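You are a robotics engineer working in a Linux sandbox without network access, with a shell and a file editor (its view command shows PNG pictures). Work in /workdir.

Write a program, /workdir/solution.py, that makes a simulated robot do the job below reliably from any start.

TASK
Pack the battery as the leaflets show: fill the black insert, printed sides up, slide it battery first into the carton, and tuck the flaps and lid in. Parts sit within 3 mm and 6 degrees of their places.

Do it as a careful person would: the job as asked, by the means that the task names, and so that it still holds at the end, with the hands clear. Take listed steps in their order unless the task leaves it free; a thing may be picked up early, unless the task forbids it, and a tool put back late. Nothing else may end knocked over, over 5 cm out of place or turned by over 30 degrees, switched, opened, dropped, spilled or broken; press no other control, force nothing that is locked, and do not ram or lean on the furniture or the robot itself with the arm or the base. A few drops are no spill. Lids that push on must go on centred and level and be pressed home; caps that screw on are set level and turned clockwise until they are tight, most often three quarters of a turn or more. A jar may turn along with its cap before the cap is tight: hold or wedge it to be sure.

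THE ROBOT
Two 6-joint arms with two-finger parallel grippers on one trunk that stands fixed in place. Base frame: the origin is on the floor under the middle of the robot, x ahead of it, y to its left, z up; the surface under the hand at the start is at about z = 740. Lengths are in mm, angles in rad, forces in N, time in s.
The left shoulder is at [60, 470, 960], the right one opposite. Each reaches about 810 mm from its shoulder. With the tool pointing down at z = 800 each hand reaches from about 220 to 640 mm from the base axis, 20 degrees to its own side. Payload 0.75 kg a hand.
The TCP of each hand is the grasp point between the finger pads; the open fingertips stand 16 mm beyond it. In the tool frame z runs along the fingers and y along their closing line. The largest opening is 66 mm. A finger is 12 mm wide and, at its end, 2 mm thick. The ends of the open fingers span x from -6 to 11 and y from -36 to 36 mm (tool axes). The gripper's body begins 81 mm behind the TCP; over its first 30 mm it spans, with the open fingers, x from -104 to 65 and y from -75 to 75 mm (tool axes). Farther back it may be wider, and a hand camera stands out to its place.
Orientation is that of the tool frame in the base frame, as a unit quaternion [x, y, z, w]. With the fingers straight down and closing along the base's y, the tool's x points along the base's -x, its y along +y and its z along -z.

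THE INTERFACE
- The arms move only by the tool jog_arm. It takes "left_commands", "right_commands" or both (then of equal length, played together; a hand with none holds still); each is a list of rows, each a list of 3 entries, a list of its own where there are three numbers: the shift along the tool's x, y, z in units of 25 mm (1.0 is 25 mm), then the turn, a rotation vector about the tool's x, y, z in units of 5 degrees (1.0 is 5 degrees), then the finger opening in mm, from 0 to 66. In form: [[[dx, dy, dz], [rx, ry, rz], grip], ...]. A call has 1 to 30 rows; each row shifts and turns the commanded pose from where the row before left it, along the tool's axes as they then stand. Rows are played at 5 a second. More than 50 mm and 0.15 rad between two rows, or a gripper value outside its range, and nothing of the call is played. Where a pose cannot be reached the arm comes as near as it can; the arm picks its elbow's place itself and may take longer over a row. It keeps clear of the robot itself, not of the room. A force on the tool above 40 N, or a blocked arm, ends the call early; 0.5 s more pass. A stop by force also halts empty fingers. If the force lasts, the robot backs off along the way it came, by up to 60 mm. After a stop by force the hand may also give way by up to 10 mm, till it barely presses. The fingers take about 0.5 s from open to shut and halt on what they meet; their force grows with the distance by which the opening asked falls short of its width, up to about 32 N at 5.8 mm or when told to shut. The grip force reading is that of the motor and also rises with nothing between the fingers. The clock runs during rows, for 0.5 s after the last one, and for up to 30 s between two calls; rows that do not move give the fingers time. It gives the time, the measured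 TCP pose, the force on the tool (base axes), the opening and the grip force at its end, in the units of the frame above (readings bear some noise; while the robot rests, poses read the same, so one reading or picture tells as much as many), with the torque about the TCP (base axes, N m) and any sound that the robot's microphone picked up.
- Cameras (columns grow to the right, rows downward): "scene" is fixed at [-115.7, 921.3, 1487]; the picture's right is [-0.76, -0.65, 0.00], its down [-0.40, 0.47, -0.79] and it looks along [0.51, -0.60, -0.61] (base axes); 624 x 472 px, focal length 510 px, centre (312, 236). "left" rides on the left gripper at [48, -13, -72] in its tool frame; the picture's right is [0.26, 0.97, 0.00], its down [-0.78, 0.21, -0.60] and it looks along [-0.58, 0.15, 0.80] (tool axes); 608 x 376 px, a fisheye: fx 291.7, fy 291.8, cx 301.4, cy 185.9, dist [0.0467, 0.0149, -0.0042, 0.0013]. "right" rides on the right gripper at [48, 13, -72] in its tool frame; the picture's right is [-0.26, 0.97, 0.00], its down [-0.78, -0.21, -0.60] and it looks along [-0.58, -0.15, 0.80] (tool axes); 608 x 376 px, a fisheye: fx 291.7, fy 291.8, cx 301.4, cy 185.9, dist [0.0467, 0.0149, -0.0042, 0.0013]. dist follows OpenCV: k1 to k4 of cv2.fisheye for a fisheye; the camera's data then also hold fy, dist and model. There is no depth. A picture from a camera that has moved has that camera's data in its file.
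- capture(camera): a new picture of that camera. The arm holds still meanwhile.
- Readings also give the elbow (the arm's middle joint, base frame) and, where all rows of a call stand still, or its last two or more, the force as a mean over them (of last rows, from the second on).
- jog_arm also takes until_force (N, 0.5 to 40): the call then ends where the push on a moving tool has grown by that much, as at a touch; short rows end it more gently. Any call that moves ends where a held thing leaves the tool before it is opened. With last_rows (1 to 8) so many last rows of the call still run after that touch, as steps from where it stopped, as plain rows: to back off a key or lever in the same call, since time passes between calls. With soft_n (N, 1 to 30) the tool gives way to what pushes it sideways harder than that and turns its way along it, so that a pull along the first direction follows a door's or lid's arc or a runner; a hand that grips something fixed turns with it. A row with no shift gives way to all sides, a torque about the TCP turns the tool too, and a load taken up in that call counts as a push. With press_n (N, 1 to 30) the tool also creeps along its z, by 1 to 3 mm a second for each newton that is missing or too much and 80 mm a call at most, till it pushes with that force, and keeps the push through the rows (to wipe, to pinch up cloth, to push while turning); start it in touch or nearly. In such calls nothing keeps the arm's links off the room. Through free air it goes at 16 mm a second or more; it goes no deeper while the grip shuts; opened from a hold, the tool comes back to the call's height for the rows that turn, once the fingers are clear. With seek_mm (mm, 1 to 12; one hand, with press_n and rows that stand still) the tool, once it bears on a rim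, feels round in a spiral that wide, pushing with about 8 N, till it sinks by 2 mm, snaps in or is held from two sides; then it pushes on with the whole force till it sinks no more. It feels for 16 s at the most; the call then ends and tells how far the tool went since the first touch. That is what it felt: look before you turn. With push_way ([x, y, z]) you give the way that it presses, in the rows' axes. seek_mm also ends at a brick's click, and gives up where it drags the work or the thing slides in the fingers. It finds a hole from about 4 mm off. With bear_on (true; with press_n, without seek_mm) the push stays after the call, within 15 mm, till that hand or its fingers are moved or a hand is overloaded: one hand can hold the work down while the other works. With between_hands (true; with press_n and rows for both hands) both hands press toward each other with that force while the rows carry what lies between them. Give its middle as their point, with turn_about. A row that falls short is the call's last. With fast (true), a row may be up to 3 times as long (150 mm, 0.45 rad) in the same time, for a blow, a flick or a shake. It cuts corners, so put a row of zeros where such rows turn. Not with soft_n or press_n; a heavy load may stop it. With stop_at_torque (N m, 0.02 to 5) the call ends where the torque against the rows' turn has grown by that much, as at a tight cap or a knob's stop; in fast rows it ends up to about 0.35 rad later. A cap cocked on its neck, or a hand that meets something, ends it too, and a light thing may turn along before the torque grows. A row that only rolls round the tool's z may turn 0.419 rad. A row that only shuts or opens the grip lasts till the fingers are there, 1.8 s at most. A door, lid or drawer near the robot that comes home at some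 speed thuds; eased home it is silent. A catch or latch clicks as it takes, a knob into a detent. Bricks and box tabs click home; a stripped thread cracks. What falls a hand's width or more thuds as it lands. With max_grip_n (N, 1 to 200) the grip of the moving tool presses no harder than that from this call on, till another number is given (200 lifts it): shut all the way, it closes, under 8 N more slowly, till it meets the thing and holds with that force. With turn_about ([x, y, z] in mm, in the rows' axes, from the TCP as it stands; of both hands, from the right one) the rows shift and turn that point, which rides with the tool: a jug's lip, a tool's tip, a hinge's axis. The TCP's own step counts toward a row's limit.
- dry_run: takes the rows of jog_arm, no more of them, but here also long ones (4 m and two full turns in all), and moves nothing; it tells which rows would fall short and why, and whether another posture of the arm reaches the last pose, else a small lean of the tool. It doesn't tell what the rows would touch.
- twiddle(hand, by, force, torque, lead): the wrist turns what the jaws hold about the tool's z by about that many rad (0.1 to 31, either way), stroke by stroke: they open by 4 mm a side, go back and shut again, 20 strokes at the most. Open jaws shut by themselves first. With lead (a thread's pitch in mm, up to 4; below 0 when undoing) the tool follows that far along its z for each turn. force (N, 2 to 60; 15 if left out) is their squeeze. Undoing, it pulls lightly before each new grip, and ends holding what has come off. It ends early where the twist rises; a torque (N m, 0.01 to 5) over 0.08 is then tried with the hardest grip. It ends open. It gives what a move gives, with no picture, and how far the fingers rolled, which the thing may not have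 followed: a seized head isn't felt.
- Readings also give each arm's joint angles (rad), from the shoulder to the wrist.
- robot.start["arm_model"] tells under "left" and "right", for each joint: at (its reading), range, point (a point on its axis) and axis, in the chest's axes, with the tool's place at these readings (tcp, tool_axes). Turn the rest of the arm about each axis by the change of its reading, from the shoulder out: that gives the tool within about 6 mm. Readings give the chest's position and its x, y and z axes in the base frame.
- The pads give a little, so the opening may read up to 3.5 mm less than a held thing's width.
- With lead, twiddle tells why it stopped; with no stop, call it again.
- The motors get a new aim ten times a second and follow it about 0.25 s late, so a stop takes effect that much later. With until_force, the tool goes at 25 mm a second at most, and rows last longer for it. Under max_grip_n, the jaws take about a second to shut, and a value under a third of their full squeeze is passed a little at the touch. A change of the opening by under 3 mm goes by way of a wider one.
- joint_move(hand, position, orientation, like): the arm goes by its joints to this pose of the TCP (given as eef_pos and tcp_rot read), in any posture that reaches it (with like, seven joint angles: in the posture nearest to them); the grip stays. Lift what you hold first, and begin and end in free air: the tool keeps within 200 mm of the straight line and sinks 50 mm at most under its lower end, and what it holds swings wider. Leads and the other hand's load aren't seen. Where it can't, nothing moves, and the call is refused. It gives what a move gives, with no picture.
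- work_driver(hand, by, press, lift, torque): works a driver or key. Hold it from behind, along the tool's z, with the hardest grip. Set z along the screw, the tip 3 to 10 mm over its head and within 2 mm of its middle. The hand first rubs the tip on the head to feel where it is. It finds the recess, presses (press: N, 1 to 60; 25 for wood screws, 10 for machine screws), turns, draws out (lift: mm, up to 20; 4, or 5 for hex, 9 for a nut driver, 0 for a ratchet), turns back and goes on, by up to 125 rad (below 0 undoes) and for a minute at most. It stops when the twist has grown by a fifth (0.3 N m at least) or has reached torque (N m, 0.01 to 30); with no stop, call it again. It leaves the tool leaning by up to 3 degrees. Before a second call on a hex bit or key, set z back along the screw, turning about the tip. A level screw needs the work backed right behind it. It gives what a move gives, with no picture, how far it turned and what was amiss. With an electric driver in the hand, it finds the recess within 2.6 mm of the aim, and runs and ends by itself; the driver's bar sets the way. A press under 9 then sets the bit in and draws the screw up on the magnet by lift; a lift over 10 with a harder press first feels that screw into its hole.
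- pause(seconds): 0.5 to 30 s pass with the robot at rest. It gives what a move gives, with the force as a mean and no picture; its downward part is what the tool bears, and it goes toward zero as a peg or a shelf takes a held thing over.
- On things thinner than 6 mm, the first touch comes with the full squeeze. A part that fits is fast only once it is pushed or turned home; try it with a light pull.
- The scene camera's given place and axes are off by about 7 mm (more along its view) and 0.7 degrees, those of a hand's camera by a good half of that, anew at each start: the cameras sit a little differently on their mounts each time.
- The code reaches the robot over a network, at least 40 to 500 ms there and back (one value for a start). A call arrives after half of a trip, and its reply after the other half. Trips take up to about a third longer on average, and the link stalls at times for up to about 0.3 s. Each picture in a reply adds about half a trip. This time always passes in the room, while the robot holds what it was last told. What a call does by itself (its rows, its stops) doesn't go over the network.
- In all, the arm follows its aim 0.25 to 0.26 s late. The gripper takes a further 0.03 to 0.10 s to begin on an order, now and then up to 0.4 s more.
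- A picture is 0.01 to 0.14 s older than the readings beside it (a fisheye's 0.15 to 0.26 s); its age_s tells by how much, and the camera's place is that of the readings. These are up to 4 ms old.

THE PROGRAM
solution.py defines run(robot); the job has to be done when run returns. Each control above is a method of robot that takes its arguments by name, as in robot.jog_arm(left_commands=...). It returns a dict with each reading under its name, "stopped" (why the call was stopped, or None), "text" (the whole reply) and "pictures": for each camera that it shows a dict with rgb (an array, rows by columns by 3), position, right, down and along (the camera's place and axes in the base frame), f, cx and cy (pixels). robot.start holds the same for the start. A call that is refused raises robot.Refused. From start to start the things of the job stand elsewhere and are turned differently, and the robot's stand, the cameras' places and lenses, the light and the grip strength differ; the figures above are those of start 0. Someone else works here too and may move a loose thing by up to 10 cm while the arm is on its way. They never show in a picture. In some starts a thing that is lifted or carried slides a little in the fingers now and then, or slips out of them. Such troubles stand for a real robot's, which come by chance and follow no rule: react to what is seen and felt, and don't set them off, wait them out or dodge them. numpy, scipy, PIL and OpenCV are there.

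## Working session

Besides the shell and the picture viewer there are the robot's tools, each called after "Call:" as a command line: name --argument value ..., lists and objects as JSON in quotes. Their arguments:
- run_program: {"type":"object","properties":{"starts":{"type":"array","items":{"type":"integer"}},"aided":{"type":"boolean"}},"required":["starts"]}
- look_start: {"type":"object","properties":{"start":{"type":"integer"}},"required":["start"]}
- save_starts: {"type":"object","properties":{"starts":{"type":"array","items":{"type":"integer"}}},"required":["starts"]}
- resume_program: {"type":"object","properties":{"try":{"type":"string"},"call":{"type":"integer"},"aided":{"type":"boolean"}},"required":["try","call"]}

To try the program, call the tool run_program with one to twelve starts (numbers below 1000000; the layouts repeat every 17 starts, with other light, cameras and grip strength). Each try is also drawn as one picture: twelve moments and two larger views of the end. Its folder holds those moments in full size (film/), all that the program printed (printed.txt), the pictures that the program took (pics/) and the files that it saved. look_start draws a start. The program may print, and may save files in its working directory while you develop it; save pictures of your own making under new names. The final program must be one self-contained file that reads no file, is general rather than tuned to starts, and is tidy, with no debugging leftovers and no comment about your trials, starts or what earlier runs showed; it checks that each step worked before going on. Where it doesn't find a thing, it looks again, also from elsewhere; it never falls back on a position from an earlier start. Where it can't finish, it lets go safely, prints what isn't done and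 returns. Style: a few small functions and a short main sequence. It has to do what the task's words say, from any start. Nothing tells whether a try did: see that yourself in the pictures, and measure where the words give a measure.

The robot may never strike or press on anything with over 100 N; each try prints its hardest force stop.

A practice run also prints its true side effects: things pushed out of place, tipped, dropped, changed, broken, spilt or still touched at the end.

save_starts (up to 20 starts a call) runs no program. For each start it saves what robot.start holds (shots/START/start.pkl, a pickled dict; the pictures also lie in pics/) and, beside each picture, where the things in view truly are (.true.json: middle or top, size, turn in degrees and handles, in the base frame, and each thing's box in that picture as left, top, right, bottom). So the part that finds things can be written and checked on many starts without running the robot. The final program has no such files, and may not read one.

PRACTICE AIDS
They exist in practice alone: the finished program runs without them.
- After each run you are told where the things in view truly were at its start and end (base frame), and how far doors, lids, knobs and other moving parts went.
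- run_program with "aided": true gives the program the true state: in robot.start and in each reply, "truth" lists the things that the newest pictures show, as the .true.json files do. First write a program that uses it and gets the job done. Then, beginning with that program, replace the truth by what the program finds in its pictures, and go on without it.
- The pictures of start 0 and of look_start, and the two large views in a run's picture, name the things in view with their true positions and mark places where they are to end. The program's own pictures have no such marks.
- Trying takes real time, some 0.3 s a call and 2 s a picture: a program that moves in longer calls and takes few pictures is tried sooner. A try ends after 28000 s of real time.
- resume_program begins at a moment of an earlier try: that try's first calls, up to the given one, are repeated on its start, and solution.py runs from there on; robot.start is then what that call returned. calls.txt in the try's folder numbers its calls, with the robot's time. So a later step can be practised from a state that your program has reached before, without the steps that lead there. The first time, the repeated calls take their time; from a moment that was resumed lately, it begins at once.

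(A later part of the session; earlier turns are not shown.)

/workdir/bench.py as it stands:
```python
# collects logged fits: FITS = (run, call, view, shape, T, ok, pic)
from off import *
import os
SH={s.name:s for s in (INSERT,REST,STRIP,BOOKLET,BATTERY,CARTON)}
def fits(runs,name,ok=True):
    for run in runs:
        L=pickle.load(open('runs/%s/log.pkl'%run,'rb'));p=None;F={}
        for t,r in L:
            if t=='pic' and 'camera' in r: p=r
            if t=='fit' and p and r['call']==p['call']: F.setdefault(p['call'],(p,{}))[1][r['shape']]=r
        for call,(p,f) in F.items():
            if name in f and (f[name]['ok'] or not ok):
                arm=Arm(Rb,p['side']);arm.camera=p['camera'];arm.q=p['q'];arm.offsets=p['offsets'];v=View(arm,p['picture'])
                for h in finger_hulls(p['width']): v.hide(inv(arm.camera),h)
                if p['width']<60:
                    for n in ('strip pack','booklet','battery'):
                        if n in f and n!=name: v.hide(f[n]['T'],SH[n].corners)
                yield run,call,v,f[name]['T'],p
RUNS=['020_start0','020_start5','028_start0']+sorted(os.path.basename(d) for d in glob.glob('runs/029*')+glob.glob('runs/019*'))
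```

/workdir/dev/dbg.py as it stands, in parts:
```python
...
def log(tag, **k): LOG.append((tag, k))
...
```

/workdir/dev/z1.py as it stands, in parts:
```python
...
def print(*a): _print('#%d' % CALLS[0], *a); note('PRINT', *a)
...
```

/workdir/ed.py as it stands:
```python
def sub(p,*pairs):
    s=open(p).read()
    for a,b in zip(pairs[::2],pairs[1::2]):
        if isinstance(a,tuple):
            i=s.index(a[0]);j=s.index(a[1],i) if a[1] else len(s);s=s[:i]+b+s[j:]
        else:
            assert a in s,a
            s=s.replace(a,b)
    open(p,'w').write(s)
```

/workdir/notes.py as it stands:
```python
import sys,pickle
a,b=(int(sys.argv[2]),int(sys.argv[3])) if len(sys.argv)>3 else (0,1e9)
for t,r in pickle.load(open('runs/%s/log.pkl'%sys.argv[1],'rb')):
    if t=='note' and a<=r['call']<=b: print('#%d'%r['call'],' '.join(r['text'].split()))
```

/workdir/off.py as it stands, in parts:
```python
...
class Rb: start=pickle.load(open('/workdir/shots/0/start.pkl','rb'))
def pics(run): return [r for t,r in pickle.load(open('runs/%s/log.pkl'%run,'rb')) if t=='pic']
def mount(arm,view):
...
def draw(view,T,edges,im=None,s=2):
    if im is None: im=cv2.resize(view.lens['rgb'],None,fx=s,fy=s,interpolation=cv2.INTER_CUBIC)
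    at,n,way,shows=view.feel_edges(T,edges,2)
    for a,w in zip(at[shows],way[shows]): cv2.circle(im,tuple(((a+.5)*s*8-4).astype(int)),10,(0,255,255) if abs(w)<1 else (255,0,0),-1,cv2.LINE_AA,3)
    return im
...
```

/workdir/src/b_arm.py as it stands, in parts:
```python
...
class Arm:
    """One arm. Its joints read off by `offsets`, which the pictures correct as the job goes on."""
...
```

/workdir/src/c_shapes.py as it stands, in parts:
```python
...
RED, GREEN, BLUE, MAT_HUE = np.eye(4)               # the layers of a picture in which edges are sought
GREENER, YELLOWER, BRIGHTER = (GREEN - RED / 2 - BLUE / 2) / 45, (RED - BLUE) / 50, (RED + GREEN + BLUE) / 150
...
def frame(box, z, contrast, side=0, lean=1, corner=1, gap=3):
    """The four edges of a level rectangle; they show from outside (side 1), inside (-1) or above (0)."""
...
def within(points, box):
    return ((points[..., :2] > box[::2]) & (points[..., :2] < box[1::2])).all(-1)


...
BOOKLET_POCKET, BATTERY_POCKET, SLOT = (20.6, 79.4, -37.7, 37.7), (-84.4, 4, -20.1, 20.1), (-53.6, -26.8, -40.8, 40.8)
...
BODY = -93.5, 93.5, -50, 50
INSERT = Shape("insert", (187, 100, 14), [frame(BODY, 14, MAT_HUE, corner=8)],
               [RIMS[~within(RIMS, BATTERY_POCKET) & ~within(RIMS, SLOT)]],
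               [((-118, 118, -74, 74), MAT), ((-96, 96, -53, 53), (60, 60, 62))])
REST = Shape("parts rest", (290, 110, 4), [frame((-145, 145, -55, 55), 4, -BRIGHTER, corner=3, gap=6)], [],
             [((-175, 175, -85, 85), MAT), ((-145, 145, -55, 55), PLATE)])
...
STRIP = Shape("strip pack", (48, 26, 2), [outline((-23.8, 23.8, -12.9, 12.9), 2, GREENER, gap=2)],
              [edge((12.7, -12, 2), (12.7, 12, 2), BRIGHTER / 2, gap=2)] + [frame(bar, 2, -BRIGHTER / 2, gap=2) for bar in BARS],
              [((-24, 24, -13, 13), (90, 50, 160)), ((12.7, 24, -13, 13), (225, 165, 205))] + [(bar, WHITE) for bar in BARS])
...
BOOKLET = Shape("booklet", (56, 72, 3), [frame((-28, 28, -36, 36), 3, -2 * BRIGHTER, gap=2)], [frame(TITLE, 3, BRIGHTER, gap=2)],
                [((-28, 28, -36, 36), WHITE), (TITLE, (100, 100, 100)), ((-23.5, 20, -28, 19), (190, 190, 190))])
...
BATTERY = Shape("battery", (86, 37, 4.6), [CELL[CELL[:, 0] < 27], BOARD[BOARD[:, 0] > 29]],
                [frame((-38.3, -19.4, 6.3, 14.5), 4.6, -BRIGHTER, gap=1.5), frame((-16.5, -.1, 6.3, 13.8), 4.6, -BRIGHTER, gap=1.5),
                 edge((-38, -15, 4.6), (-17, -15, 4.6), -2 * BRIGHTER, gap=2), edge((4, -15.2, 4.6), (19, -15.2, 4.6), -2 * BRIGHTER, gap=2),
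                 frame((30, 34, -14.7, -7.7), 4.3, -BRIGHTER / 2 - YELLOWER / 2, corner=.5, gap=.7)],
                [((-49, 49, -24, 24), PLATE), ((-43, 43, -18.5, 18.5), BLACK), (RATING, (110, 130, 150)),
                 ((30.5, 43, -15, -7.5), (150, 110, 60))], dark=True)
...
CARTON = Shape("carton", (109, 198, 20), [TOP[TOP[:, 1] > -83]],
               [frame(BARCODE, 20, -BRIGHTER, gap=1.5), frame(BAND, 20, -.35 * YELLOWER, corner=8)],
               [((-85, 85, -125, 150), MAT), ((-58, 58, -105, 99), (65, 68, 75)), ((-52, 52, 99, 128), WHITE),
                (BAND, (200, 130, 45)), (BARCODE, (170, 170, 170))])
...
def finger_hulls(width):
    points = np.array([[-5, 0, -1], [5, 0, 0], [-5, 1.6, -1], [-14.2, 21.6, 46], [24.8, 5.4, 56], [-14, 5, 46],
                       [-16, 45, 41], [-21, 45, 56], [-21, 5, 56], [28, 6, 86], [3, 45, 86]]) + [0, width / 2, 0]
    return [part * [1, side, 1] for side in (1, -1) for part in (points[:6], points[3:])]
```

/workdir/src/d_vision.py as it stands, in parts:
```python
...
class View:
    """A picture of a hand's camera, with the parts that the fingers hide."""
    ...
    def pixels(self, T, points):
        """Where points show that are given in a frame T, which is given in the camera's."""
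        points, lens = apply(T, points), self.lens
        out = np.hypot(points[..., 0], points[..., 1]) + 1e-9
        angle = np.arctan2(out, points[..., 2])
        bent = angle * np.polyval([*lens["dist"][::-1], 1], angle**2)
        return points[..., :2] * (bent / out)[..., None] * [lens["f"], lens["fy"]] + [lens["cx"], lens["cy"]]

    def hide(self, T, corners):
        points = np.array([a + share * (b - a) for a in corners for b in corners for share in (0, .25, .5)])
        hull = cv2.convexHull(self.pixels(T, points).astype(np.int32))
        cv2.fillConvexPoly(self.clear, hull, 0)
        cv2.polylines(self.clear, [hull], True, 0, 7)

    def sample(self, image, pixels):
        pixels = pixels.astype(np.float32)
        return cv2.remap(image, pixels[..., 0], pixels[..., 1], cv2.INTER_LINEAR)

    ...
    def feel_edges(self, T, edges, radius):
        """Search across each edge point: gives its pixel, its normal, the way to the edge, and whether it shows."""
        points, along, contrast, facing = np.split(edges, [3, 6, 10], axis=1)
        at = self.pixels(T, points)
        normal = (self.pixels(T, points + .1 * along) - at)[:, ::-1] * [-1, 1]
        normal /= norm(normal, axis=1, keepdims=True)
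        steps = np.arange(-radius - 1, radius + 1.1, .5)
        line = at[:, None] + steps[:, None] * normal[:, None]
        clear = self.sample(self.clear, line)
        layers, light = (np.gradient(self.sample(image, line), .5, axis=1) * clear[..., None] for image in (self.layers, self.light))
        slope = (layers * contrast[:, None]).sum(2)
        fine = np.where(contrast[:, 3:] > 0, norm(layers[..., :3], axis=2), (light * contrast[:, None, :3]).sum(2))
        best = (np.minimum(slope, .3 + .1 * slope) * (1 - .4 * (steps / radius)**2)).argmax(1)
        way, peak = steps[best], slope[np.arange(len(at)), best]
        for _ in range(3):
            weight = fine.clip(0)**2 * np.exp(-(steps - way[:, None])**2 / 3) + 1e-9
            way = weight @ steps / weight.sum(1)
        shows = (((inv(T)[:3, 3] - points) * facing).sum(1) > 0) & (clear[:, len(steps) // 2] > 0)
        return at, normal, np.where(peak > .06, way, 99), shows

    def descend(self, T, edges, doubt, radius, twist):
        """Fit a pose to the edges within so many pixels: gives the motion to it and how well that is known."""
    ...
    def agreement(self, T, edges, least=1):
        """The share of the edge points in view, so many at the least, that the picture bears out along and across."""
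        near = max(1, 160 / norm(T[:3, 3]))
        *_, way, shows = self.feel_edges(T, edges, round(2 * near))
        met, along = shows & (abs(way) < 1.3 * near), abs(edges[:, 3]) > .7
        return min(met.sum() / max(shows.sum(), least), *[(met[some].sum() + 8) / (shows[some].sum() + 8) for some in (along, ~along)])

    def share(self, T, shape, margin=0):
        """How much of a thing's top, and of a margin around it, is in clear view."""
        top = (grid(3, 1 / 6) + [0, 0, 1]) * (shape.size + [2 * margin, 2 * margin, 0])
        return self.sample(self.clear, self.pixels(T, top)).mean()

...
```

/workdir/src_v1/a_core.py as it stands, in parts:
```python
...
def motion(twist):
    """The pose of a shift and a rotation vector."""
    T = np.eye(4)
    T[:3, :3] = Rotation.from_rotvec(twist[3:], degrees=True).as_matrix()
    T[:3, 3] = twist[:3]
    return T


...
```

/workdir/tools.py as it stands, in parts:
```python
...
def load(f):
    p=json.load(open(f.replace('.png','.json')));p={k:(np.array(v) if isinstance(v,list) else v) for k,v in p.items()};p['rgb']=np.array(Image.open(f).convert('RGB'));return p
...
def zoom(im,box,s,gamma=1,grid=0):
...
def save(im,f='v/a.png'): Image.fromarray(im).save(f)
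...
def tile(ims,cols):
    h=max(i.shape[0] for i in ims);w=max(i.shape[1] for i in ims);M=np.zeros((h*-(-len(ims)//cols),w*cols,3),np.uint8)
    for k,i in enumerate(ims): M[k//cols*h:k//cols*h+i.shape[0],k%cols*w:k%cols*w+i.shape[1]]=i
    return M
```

```bash
cd /workdir; python3 notes.py 031_start11 205 242 | grep -v 'parts rest\|carton'; python3 notes.py 031_start16 136 144| grep -v 'parts rest'; python3 notes.py 031_start13 14 23| grep -v 'parts rest\|carton';  python3 notes.py 031_start14 88 125| grep -v 'parts rest\|carton\|fingers'; python3 notes.py 031_start15 80 91
```

```text
#210 settle 13 [-0.87 -0.36 0.84] [ 0.32 -0.38 0.43]
#211 fingers (10.600000000000001, 200) w 16.1 [0.5 0.33 0.62] F 24.5
#213 hold insert w 16.1 1.00 90/90 [ 0.19 1.2 0.84 0.58 -0.2 0. ] vs grip [ 0.19 1.67 -0.55 0.83 0.04 -0.23]
#215 hold insert w 15.9 0.50 54/92 [ 0.01 -0.52 -0.15 0.84 0.13 -0.11] vs grip [ 0.19 1.67 -0.55 0.83 0.04 -0.23]
#215 PRINT Trying again: the insert has turned in the fingers
#219 fingers (20.9,) w 21.3 [ 0.57 -0.16 0.07] F 0.3
#221 fingers (66,) w 65.6 [-0.15 -0.88 -0.01] F 0.1
#223 fingers (66,) w 65.6 [0. 0. 0.] F 0.1
#224 track l insert True 1.00 197/197 [ 0.17 -0.06 -0.51 0.07 -0.06 -0.04]
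#224 track l insert True 1.00 197/197 [-0.04 -0.01 -0.04 0.09 -0.09 0.02]
#232 track l insert True 1.00 178/178 [-1.96 -0.24 -2.06 -0.04 0.1 0.14]
#234 track l insert True 0.99 142/149 [-0.08 0.1 1.38 0.21 -0.19 -0.03]
#236 settle 1 [-0.22 0.19 1.07] [0.05 0.03 0.04]
#237 fingers (10.600000000000001, 200) w 16.1 [ 0.95 -1.44 0.12] F 24.9
#239 hold insert w 16.1 1.00 93/93 [ 0.09 1.09 -0.09 0.55 -0.07 -0.01] vs grip [ 0.09 0.18 -1.18 0.23 0.34 -0.02]
#241 hold insert w 16.1 0.49 51/93 [ 0.07 -0.52 -0.14 0.76 0.14 -0.12] vs grip [ 0.09 0.18 -1.18 0.23 0.34 -0.02]
#241 PRINT Trying again: the insert has turned in the fingers
#138 settle 2 [ 0.19 0.74 -0.36] [ 0.11 -0.04 -0. ]
#139 fingers (10.600000000000001, 200) w 16.0 [-0. 0.01 -0. ] F 32.7
#141 hold insert w 16.0 0.91 76/87 [-0.04 0.46 -0.54 -0.8 0.37 0.05] vs grip [-0.04 0. -0.2 -0.84 0.28 0.17]
#143 hold insert w 16.0 0.69 60/87 [0.16 0.09 0.21 0.84 0.17 0.44] vs grip [-0.04 0. -0.2 -0.84 0.28 0.17]
#143 PRINT Trying again: the insert has turned in the fingers
#14 track l insert True 1.00 139/139 [ 0.24 0.05 -0.28 0.05 0.02 -0.02]
#14 track l strip pack True 1.00 146/146 [ 0. 0. 0.15 0.01 -0.01 0.02]
#14 track l strip pack True 1.00 146/146 [-0.03 0. 0.14 0.01 -0.01 -0. ]
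#15 track l insert True 1.00 139/139 [-0.09 -0.24 -0.28 0.05 0.01 -0.04]
#15 track l strip pack True 1.00 146/146 [ 0. -0. 0.16 0.01 -0.01 -0.02]
#15 track l strip pack True 1.00 146/146 [-0.03 -0.03 0.15 0.01 -0.01 0.01]
#16 track l insert True 1.00 139/139 [-0.05 -0.23 -0.27 0.06 0. -0.04]
#18 track l insert True 1.00 141/141 [-3.34 -0.05 1.33 -0.01 0.17 -0.02]
#18 track l booklet True 1.00 164/164 [ 0. 0. -0.29 -0.01 0.02 -0. ]
#18 track l booklet True 1.00 164/164 [ 0. 0.01 -0.19 -0.01 0.01 -0. ]
#19 track l insert True 0.96 134/139 [-0.81 -0.05 0.33 -0. 0.06 -0.09]
#19 track l battery True 0.87 199/208 [-0.01 -0. 0.25 0.01 -0.01 -0.01]
#19 track l battery True 0.87 199/208 [ 0.15 0. 0.22 0.01 -0.01 0. ]
#22 track l insert False 0.74 165/204 [ 3.17 0.98 0.47 0. -0.07 0.14]
#22 PRINT Trying again: the insert is not where it was
#91 settle 3 [-0.29 0.11 0.06] [ 0.04 -0.12 0.22]
#94 hold booklet w 55.4 0.81 121/138 [ 0.06 -0.47 0.04 0.41 -0.32 -0.01] vs grip [ 0.06 -0.12 -0.17 0.41 -0.24 -0.03]
#96 hold booklet w 55.4 0.98 135/138 [-0.02 -0.02 -0.03 -0.02 -0.2 -0. ] vs grip [ 0.04 -0.14 -0.2 0.39 -0.44 -0.03]
#96 track l insert False 0.60 39/44 [-0.16 -0.46 0.53 0.03 -0.04 0.61]
#96 PRINT Trying again: the insert is not where it was
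#109 track l insert True 1.00 232/232 [ 0.12 0.03 -0.11 -0.02 -0.03 -0.04]
#109 track l insert True 1.00 232/232 [-0. -0. -0.03 -0.02 -0.03 0. ]
#110 track l insert True 1.00 232/232 [ 0. 0.04 -0.03 -0.02 -0.03 0.03]
#110 track l booklet True 1.00 140/140 [-0.05 -0.05 0.13 -0.07 0.02 -0.03]
#110 track l booklet True 1.00 140/140 [-0.01 -0.01 0.02 -0.01 0. -0. ]
#114 track l booklet True 1.00 164/164 [-1.46 -0.79 -2.76 0.7 0.55 0.25]
#116 track l booklet True 0.98 162/164 [ 1.93 0.77 1.28 0.79 -0.11 -0.1 ]
#119 settle 2 [-0.17 -0.37 -0.6 ] [ 0.1 0.19 -0.13]
#122 hold booklet w 55.3 0.79 119/136 [ 0.02 0.16 -0.47 -0.13 0.27 0.04] vs grip [ 0.02 0.49 0.19 -0.28 -0.11 0.13]
#124 hold booklet w 55.2 0.98 139/142 [-0.01 -0.26 -2.42 -4.24 -0.05 -0.12] vs grip [ 0.02 0.21 -2.23 -4.52 -0.16 0.02]
#124 track l insert False 0.71 46/53 [-0.43 8.32 -0.54 -0.05 -0.03 0.47]
#124 PRINT Trying again: the insert is not where it was
#80 hold strip pack w 25.5 0.99 118/119 [-0.01 -0.02 -0.13 0.04 -0.25 0.02] vs grip [ 0.45 0.02 1.43 0.34 -0.76 0.23]
#80 track l insert True 1.00 121/122 [-0.1 0.07 0.56 0.08 0.02 -0.07]
#81 settle 0 [-0.09 -0.3 -0.14] [ 0.16 -0.04 0.24]
#82 fingers (30.5,) w 30.3 [ 2.17 -0.18 0.71] F 0.1
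#84 fingers (66,) w 66.1 [-0.4 -0.36 0.06] F 0.1
#85 track l insert True 0.92 202/213 [ 0.65 -1.38 0.06 0.05 -0.09 -0.63]
#85 misfit strip pack [ 0.16 -0.76 -0. -0.85 0.66 -0.92] 140/146
#90 track r insert True 0.99 193/194 [-0.11 12.77 -6.61 1.98 -1.92 2.04]
#90 PRINT Trying again: a place is out of the arm's reach
```

```bash
cd /workdir; cat > sf.py <<'EOF'
# sf.py run:call ... : pictures with the last fit of each shape
from off import *
import sys
SH={s.name:s for s in (INSERT,REST,STRIP,BOOKLET,BATTERY,CARTON)};ims=[];s=1
for a in sys.argv[1:]:
    if ':' not in a: s=float(a);continue
    run,n=a.split(':');run=run.replace('_','_start');n=int(n);L=pickle.load(open('runs/%s/log.pkl'%run,'rb'))
    r=[r for t,r in L if t=='pic' and r['call']<=n][-1];n=r['call']
    arm=Arm(Rb,r['side']);arm.camera=r['camera'];v=View(arm,r['picture'])
    for h in finger_hulls(r['width']): v.hide(inv(arm.camera),h)
    im=cv2.resize((255*(r['picture']['rgb']/255.)**.7).astype(np.uint8),None,fx=s,fy=s,interpolation=cv2.INTER_CUBIC)
    for f in {f['shape']:f for t,f in L if t=='fit' and f['call']==n}.values(): draw(v,f['T'],SH[f['shape']].edges,im,s)
    cv2.putText(im,'%s #%d'%(run,n),(3,14),0,.5,(255,255,0));ims.append(im)
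save(tile(ims,max(1,int(2/s+.3))))
EOF
python3 sf.py 031_11:215 031_16:143 031_13:22 031_14:96 031_14:215 031_14:270
```

```text
(no output)
```

View /workdir/v/a.png

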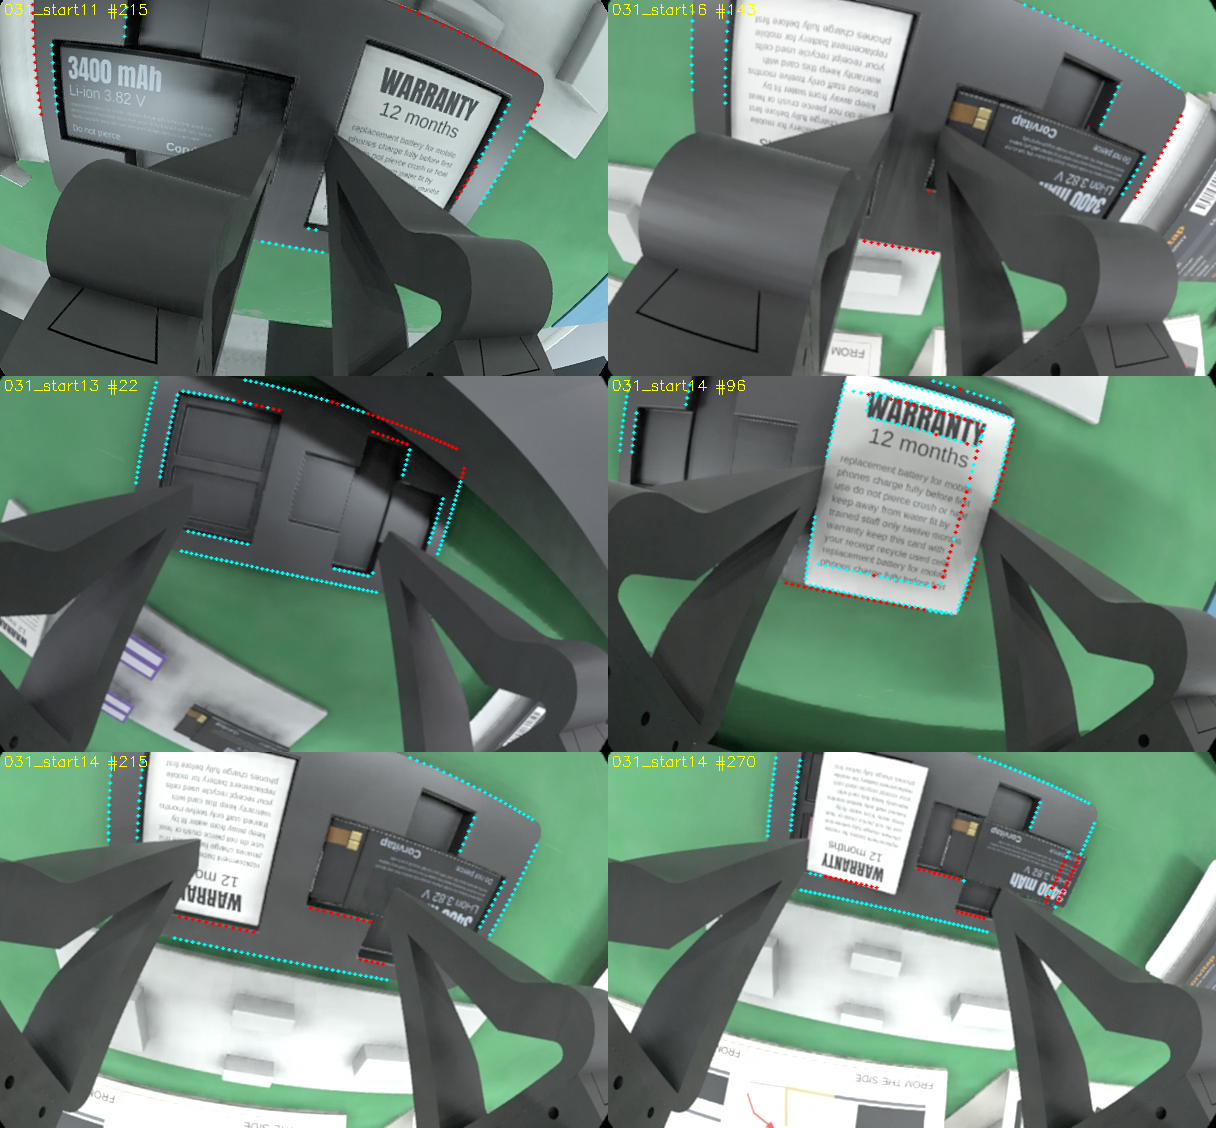

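```bash
cd /workdir; cat > trh.py <<'EOF'
# true poses of the job's things whenever they change: trh.py run from to
import sys,pickle
last={}
for t,r in pickle.load(open('runs/%s/log.pkl'%sys.argv[1],'rb')):
    if t=='pic' and r['truth'] and int(sys.argv[2])<=r['call']<=int(sys.argv[3]):
        for x in r['truth']:
            if x['name'] in ('pocket insert','adhesive strip pack','warranty booklet','replacement battery'):
                k=(x['name'],tuple(x['centre']),x.get('tilt'))
                if k not in last: last[k]=1;print(r['call'],x['name'].split()[1],x['centre'],x.get('yaw'),'tilt',x.get('tilt'),x.get('foot_top_z'))
EOF
python3 trh.py 031_start14 225 290; python3 notes.py 031_start14 228 262 | grep -v 'parts rest\|carton'; echo; python3 trh.py 031_start8 20 45;  python3 trh.py 031_start3 50 70; python3 sf.py 031_14:215 2
```

```text
225 insert [343.0, 112.0, 747.0] -87.0 tilt 0 [740.0, 754.0]
225 battery [340.0, 152.0, 749.0] -87.0 tilt 0 [747.0, 752.0]
225 booklet [346.0, 62.0, 749.0] -87.0 tilt 0 [747.0, 750.0]
225 strip [328.0, 62.0, 745.0] -86.0 tilt 0 [744.0, 746.0]
225 strip [363.0, 62.0, 745.0] -88.0 tilt 0 [744.0, 746.0]
234 insert [344.0, 111.0, 761.0] -87.0 tilt 0 [753.0, 768.0]
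234 battery [341.0, 151.0, 763.0] -87.0 tilt 0 [760.0, 766.0]
234 booklet [347.0, 62.0, 763.0] -87.0 tilt 0 [761.0, 764.0]
234 strip [330.0, 61.0, 759.0] -86.0 tilt 0 [758.0, 760.0]
234 strip [363.0, 63.0, 759.0] -87.0 tilt 0 [758.0, 760.0]
239 insert [342.0, 115.0, 747.0] -87.0 tilt 0 [740.0, 754.0]
239 battery [339.0, 168.0, 753.0] -86.0 tilt 5 [747.0, 759.0]
239 booklet [343.0, 78.0, 754.0] -84.0 tilt 11 [747.0, 761.0]
239 strip [326.0, 73.0, 750.0] -85.0 tilt 12 [744.0, 756.0]
239 strip [361.0, 76.0, 750.0] -88.0 tilt 12 [744.0, 756.0]
265 booklet [345.0, 75.0, 754.0] -87.0 tilt 10 [747.0, 760.0]
265 strip [327.0, 71.0, 750.0] -88.0 tilt 11 [744.0, 756.0]
265 strip [363.0, 70.0, 747.0] -87.0 tilt 4 [744.0, 749.0]
#228 track l insert True 0.95 159/164 [-0.74 -0.85 -0.7 -0.12 0.11 -0.19]
#230 track l insert True 0.77 116/143 [-0.07 0.16 0.06 -0.06 0.06 0.14]
#231 settle 0 [-0.67 0.61 0.21] [ 0.09 0.14 -0.02]
#232 fingers (10.600000000000001, 200) w 16.3 [ 0.92 -0.51 0.41] F 22.0
#234 hold insert w 16.3 0.76 67/78 [-0.08 1.29 0.39 0.23 0.02 0.37] vs grip [-0.09 1. -0.23 0.2 0.01 0.46]
#235 PRINT jog_arm stopped in row 7 (left hand): the held thing left the tool; the commanded p []
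#235 PRINT Trying again: the arm was stopped: stopped in row 7 (left hand): the held thing left the tool; the commanded pose is now the measured one
#238 fingers (66,) w 65.8 [-0.15 -0.13 0.01] F 0.1
#241 track l insert True 0.91 205/214 [-0.01 0.07 -0.58 0.01 0.01 0. ]
#241 track l insert True 0.91 205/214 [ 0.06 -0.03 -0.3 -0.01 -0. 0.01]
#249 track l insert True 0.76 142/168 [-0.52 -0.45 -0.91 -0.15 0.12 -0.23]
#251 track l insert True 0.75 109/146 [ 0.39 0.44 0.61 -0.07 -0.02 0.11]
#260 PRINT Trying again: the hand has met something
#262 fingers (66,) w 65.5 [0.44 0.09 0.52] F 0.0

20 insert [302.0, 167.0, 747.0] -88.0 tilt 0 [740.0, 754.0]
20 battery [444.0, 164.0, 762.0] -84.0 tilt 0 [760.0, 765.0]
20 booklet [463.0, -25.0, 761.0] -84.0 tilt 0 [760.0, 763.0]
20 strip [424.0, 61.0, 761.0] -84.0 tilt 0 [760.0, 762.0]
20 strip [484.0, 68.0, 761.0] -84.0 tilt 0 [760.0, 762.0]
30 insert [303.0, 166.0, 760.0] -88.0 tilt 0 [753.0, 767.0]
35 insert [333.0, 67.0, 747.0] -85.0 tilt 0 [740.0, 754.0]
50 insert [284.0, -18.0, 747.0] -79.0 tilt 0 [740.0, 754.0]
50 battery [392.0, 47.0, 762.0] -79.0 tilt 0 [760.0, 765.0]
50 booklet [430.0, -139.0, 761.0] -79.0 tilt 0 [760.0, 763.0]
50 strip [383.0, -57.0, 761.0] -79.0 tilt 0 [760.0, 762.0]
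50 strip [441.0, -45.0, 761.0] -79.0 tilt 0 [760.0, 762.0]
55 strip [443.0, -45.0, 776.0] -78.0 tilt 1 [774.0, 777.0]
60 strip [314.0, -62.0, 747.0] -78.0 tilt 7 [744.0, 749.0]
```

View /workdir/v/a.png

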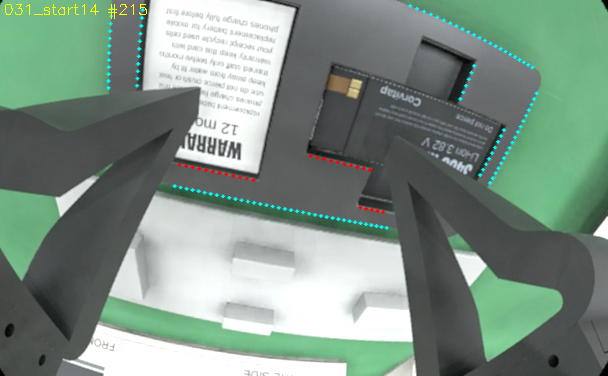

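```bash
cd /workdir; cat > t25.py <<'EOF'
from bench import *
ims=[]
for run,call,v,T,p in fits(['031_start14'],'insert',False):
    if call==215:
        x0,y0=150,130;S=4
        im=zoom(p['picture']['rgb'],(x0,y0,x0+300,y0+120),S,.55)
        at,nn,way,shows=v.feel_edges(T,INSERT.edges,4)
        for q,w in zip((at[shows]-[x0,y0]+.5)*S,way[shows]): cv2.circle(im,tuple(q.astype(int)),1,(0,255,255) if abs(w)<1.3 else (255,0,0))
        print(way[shows].round(1));print(inv(T)[:3,3]);save(im)
        print(p['picture']['rgb'][155:225:2,280].astype(int).tolist())
EOF
python3 t25.py
```

```text
[ 0.9  1.   1.   0.6  0.6  0.3  0.4  0.3  0.1 -0.3 -0.3 -0.2 -0.1 -0.4 -0.6 -0.3 -0.2 -0.2 -0.3 -0.3 -0.2 -0.5 -0.3 -0.1  0.1 -0.1 -0.  -0.1 -0.  -0.1 -0.1 -0.  -0.  -0.1 -0.1  0.1  0.1  0.1  0.2
 -0.1 -0.  -0.  -0.2 -0.2  0.3  0.  -0.2 -0.3 -0.1 -0.   0.2  0.2  0.1 -0.3 -0.3 -0.5 -0.5 -0.   0.  -0.  -0.1  0.   0.1 -0.3 -0.3 -0.4  0.1  0.2  0.2 -0.1 -0.2 -0.2 -0.  -0.1 -0.  -0.1 -0.2 -0.1
 -0.2  0.   0.1  0.1  0.   0.2  0.1  0.2 -0.  -0.1 -0.   0.  -0.1  0.3  0.   0.   0.2  0.   0.1  0.1  0.1  0.3  0.3 -1.5 -1.6 -1.7 -1.8 -1.7 -1.7 -1.7 -1.8 -1.8 -1.9 -1.8 -1.8 -1.7 -1.9 -1.7 -1.7
 -1.8 -1.8 -1.9 -1.9 -1.9 -2.2  0.4  0.2  0.3  0.1  0.2  0.2  0.1  0.2  0.2 -1.8 -1.9 -1.9 -1.9 -2.  -0.1 -0.1 -0.1 -0.1 -0.1 -0.1]
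[ 21.22 -31.41 126.56]
[[61, 63, 62], [61, 63, 62], [60, 63, 63], [59, 63, 61], [60, 63, 61], [61, 63, 62], [60, 62, 62], [60, 61, 61], [61, 62, 62], [61, 63, 62], [61, 64, 63], [62, 64, 63], [60, 62, 61], [61, 63, 62], [63, 65, 64], [60, 63, 62], [62, 65, 64], [62, 64, 63], [62, 64, 63], [61, 64, 62], [61, 63, 62], [58, 61, 59], [58, 61, 61], [61, 62, 61], [61, 62, 61], [59, 63, 61], [51, 69, 56], [32, 67, 42], [29, 64, 39], [27, 61, 36], [28, 60, 37], [39, 62, 44], [65, 78, 69], [77, 88, 81], [153, 163, 158]]
```

View /workdir/v/a.png

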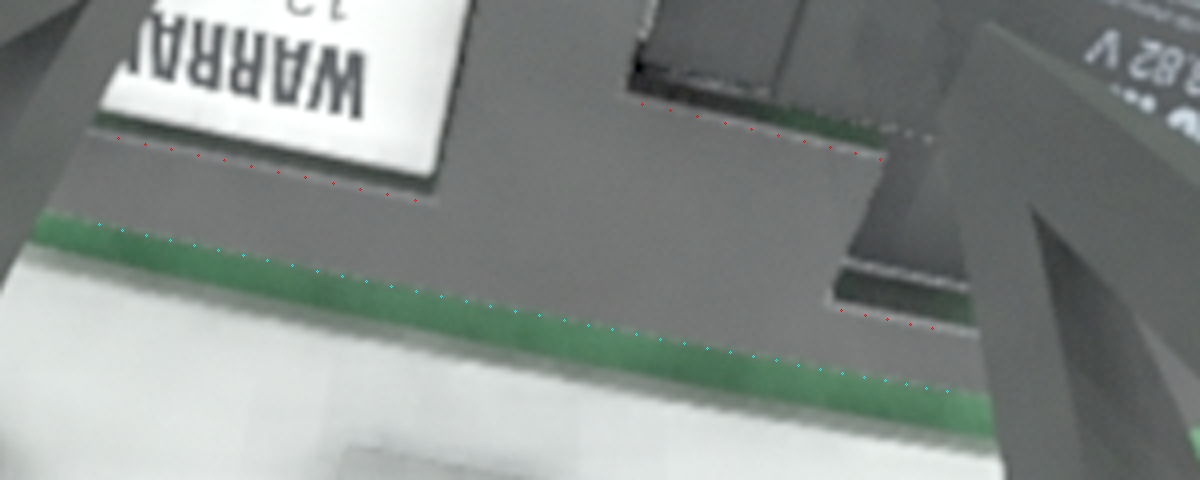

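```bash
cd /workdir; python3 - <<'EOF'
from ed import sub
sub('src/d_vision.py',
('        slope = (layers * contrast','        best = '),
'''        slope, fine = (layers * contrast[:, None]).sum(2), (light * contrast[:, None, :3]).sum(2)
        by_hue = contrast[:, 3] > 0
        slope[by_hue] += (layers[by_hue] @ BRIGHTER / 2).clip(0)
        fine[by_hue] = norm(layers[by_hue, :, :3], axis=2)
''')
EOF
cat > t26.py <<'EOF'
from bench import *
D=np.diag([15,15,3,1.5,1.5,8])**2
runs=['031_start%d'%k for k in (7,9,11,14,15,16)]+['030_start2','030_start3','030_start5','020_start0']
def model(d,dz,b=0):
    P=[np.array(box)+np.array([d,-d,d,-d]) for box in (BOOKLET_POCKET,BATTERY_POCKET,SLOT)]
    R=np.vstack([frame(box,14+dz,3*BRIGHTER,-1,-.2) for box in P])
    return np.vstack([frame(np.array(BODY)+[b,-b,b,-b],14,MAT_HUE,corner=8),R[~within(R,np.array(P[1])+[.01,-.01,.01,-.01])&~within(R,np.array(P[2])+[.01,-.01,.01,-.01])]])
V=[(d,dz,b) for d in (-.3,0,.3) for dz in (0,-.7,-1.4) for b in (0,.3)];R=[[] for _ in V];M=[model(*v) for v in V]
for k,(run,call,v,T0,p) in enumerate(fits(runs,'insert')):
    if k%5: continue
    for E,G in zip(M,R):
        tw,kn=v.descend(T0,E,D/4,4,np.zeros(6));T=T0@motion(tw);*_,way,shows=v.feel_edges(T,E,3)
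        b=E[:,9]>0;w=np.minimum(abs(way),2)
        G.append((np.sqrt((w[shows&b]**2).mean()),np.sqrt((w[shows&~b]**2).mean()) if (shows&~b).any() else 0,tw[2],v.agreement(T,E)))
for v,G in zip(V,R):
    G=np.array(G);print(v,len(G),G.mean(0).round(3).tolist(),np.percentile(G[:,3],[2,10]))
EOF
time python3 t26.py
```

```text
(-0.3, 0, 0) 68 [0.304, 0.506, -0.435, 0.946] [0.76 0.82]
(-0.3, 0, 0.3) 68 [0.327, 0.593, 0.103, 0.932] [0.71 0.75]
(-0.3, -0.7, 0) 68 [0.336, 0.501, -0.203, 0.971] [0.8  0.91]
(-0.3, -0.7, 0.3) 68 [0.305, 0.48, 0.357, 0.958] [0.81 0.86]
(-0.3, -1.4, 0) 68 [0.394, 0.756, -0.184, 0.901] [0.63 0.73]
(-0.3, -1.4, 0.3) 68 [0.367, 0.64, 0.45, 0.945] [0.73 0.79]
(0, 0, 0) 68 [0.329, 0.424, -0.251, 0.975] [0.85 0.9 ]
(0, 0, 0.3) 68 [0.304, 0.462, 0.292, 0.965] [0.8 0.9]
(0, -0.7, 0) 68 [0.392, 0.631, -0.14, 0.948] [0.72 0.83]
(0, -0.7, 0.3) 68 [0.365, 0.491, 0.473, 0.974] [0.82 0.9 ]
(0, -1.4, 0) 68 [0.39, 1.014, -0.105, 0.817] [0.53 0.61]
(0, -1.4, 0.3) 68 [0.393, 0.821, 0.556, 0.888] [0.62 0.69]
(0.3, 0, 0) 68 [0.369, 0.537, -0.108, 0.964] [0.81 0.88]
(0.3, 0, 0.3) 68 [0.342, 0.417, 0.466, 0.98] [0.83 0.91]
(0.3, -0.7, 0) 68 [0.405, 0.901, -0.119, 0.853] [0.6 0.7]
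(0.3, -0.7, 0.3) 68 [0.407, 0.687, 0.535, 0.938] [0.72 0.81]
(0.3, -1.4, 0) 68 [0.378, 1.25, -0.095, 0.754] [0.5  0.58]
(0.3, -1.4, 0.3) 68 [0.381, 1.097, 0.568, 0.8] [0.52 0.58]
real	0m20.192s
user	0m19.910s
sys	0m0.329s
```

```bash
cd /workdir; cat > t27.py <<'EOF'
from bench import *
L=pickle.load(open('runs/031_start14/log.pkl','rb'))
for t,r in L:
    if t=='call' and r['call'] in (233,235): print(r['text'].split('\n')[:2])
ims=[]
for run in ('031_start14',):
  L=pickle.load(open('runs/%s/log.pkl'%run,'rb'))
  for _,call,v,T,p in fits([run],'parts rest'):
    if call>200 and len(ims)<1 and v.share(T,REST)>.9:
        v.arm.camera=p['camera'];xs,ys=np.meshgrid(np.arange(-150,150,.25),np.arange(60,-60,-.25));P=np.dstack([xs,ys,xs*0+20.5])
        im=v.sample(p['picture']['rgb'],v.pixels(T,P));im=(255*(im/255.)**2.5).astype(np.uint8).copy()
        for x in range(-140,150,10): cv2.line(im,((x+150)*4,0),((x+150)*4,8 if x%50 else 20),(255,0,0))
        for y in range(-50,60,10): cv2.line(im,(0,(60-y)*4),(8 if y%50 else 20,(60-y)*4),(255,0,0))
        ims.append(im);print(call,inv(T)[:3,3])
for _,call,v,T,p in fits(['031_start14'],'insert'):
    if call==109:
        xs,ys=np.meshgrid(np.arange(-100,100,1/6),np.arange(55,-55,-1/6));P=np.dstack([xs,ys,xs*0+7.2])
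        im=v.sample(p['picture']['rgb'],v.pixels(T,P));ims.append((255*(im/255.)**.5).astype(np.uint8));print(inv(T)[:3,3])
save(np.vstack(ims))
EOF
python3 t27.py
```

```text
['time: 567.7', 'left_eef_pos: [350.2, 107.0, 783.6]']
['time: 570.8', 'left_eef_pos: [344.4, 126.0, 811.3]']
[-14.95  21.57 297.67]
```

```bash
cd /workdir; sed -i 's/if call>200 and len(ims)<1 and v.share(T,REST)>.9:/if call>150 and len(ims)<1 and v.share(T,REST)>.6:/' t27.py; python3 t27.py
```

```text
['time: 567.7', 'left_eef_pos: [350.2, 107.0, 783.6]']
['time: 570.8', 'left_eef_pos: [344.4, 126.0, 811.3]']
218 [  22.88 -152.1   201.26]
[-14.95  21.57 297.67]
```

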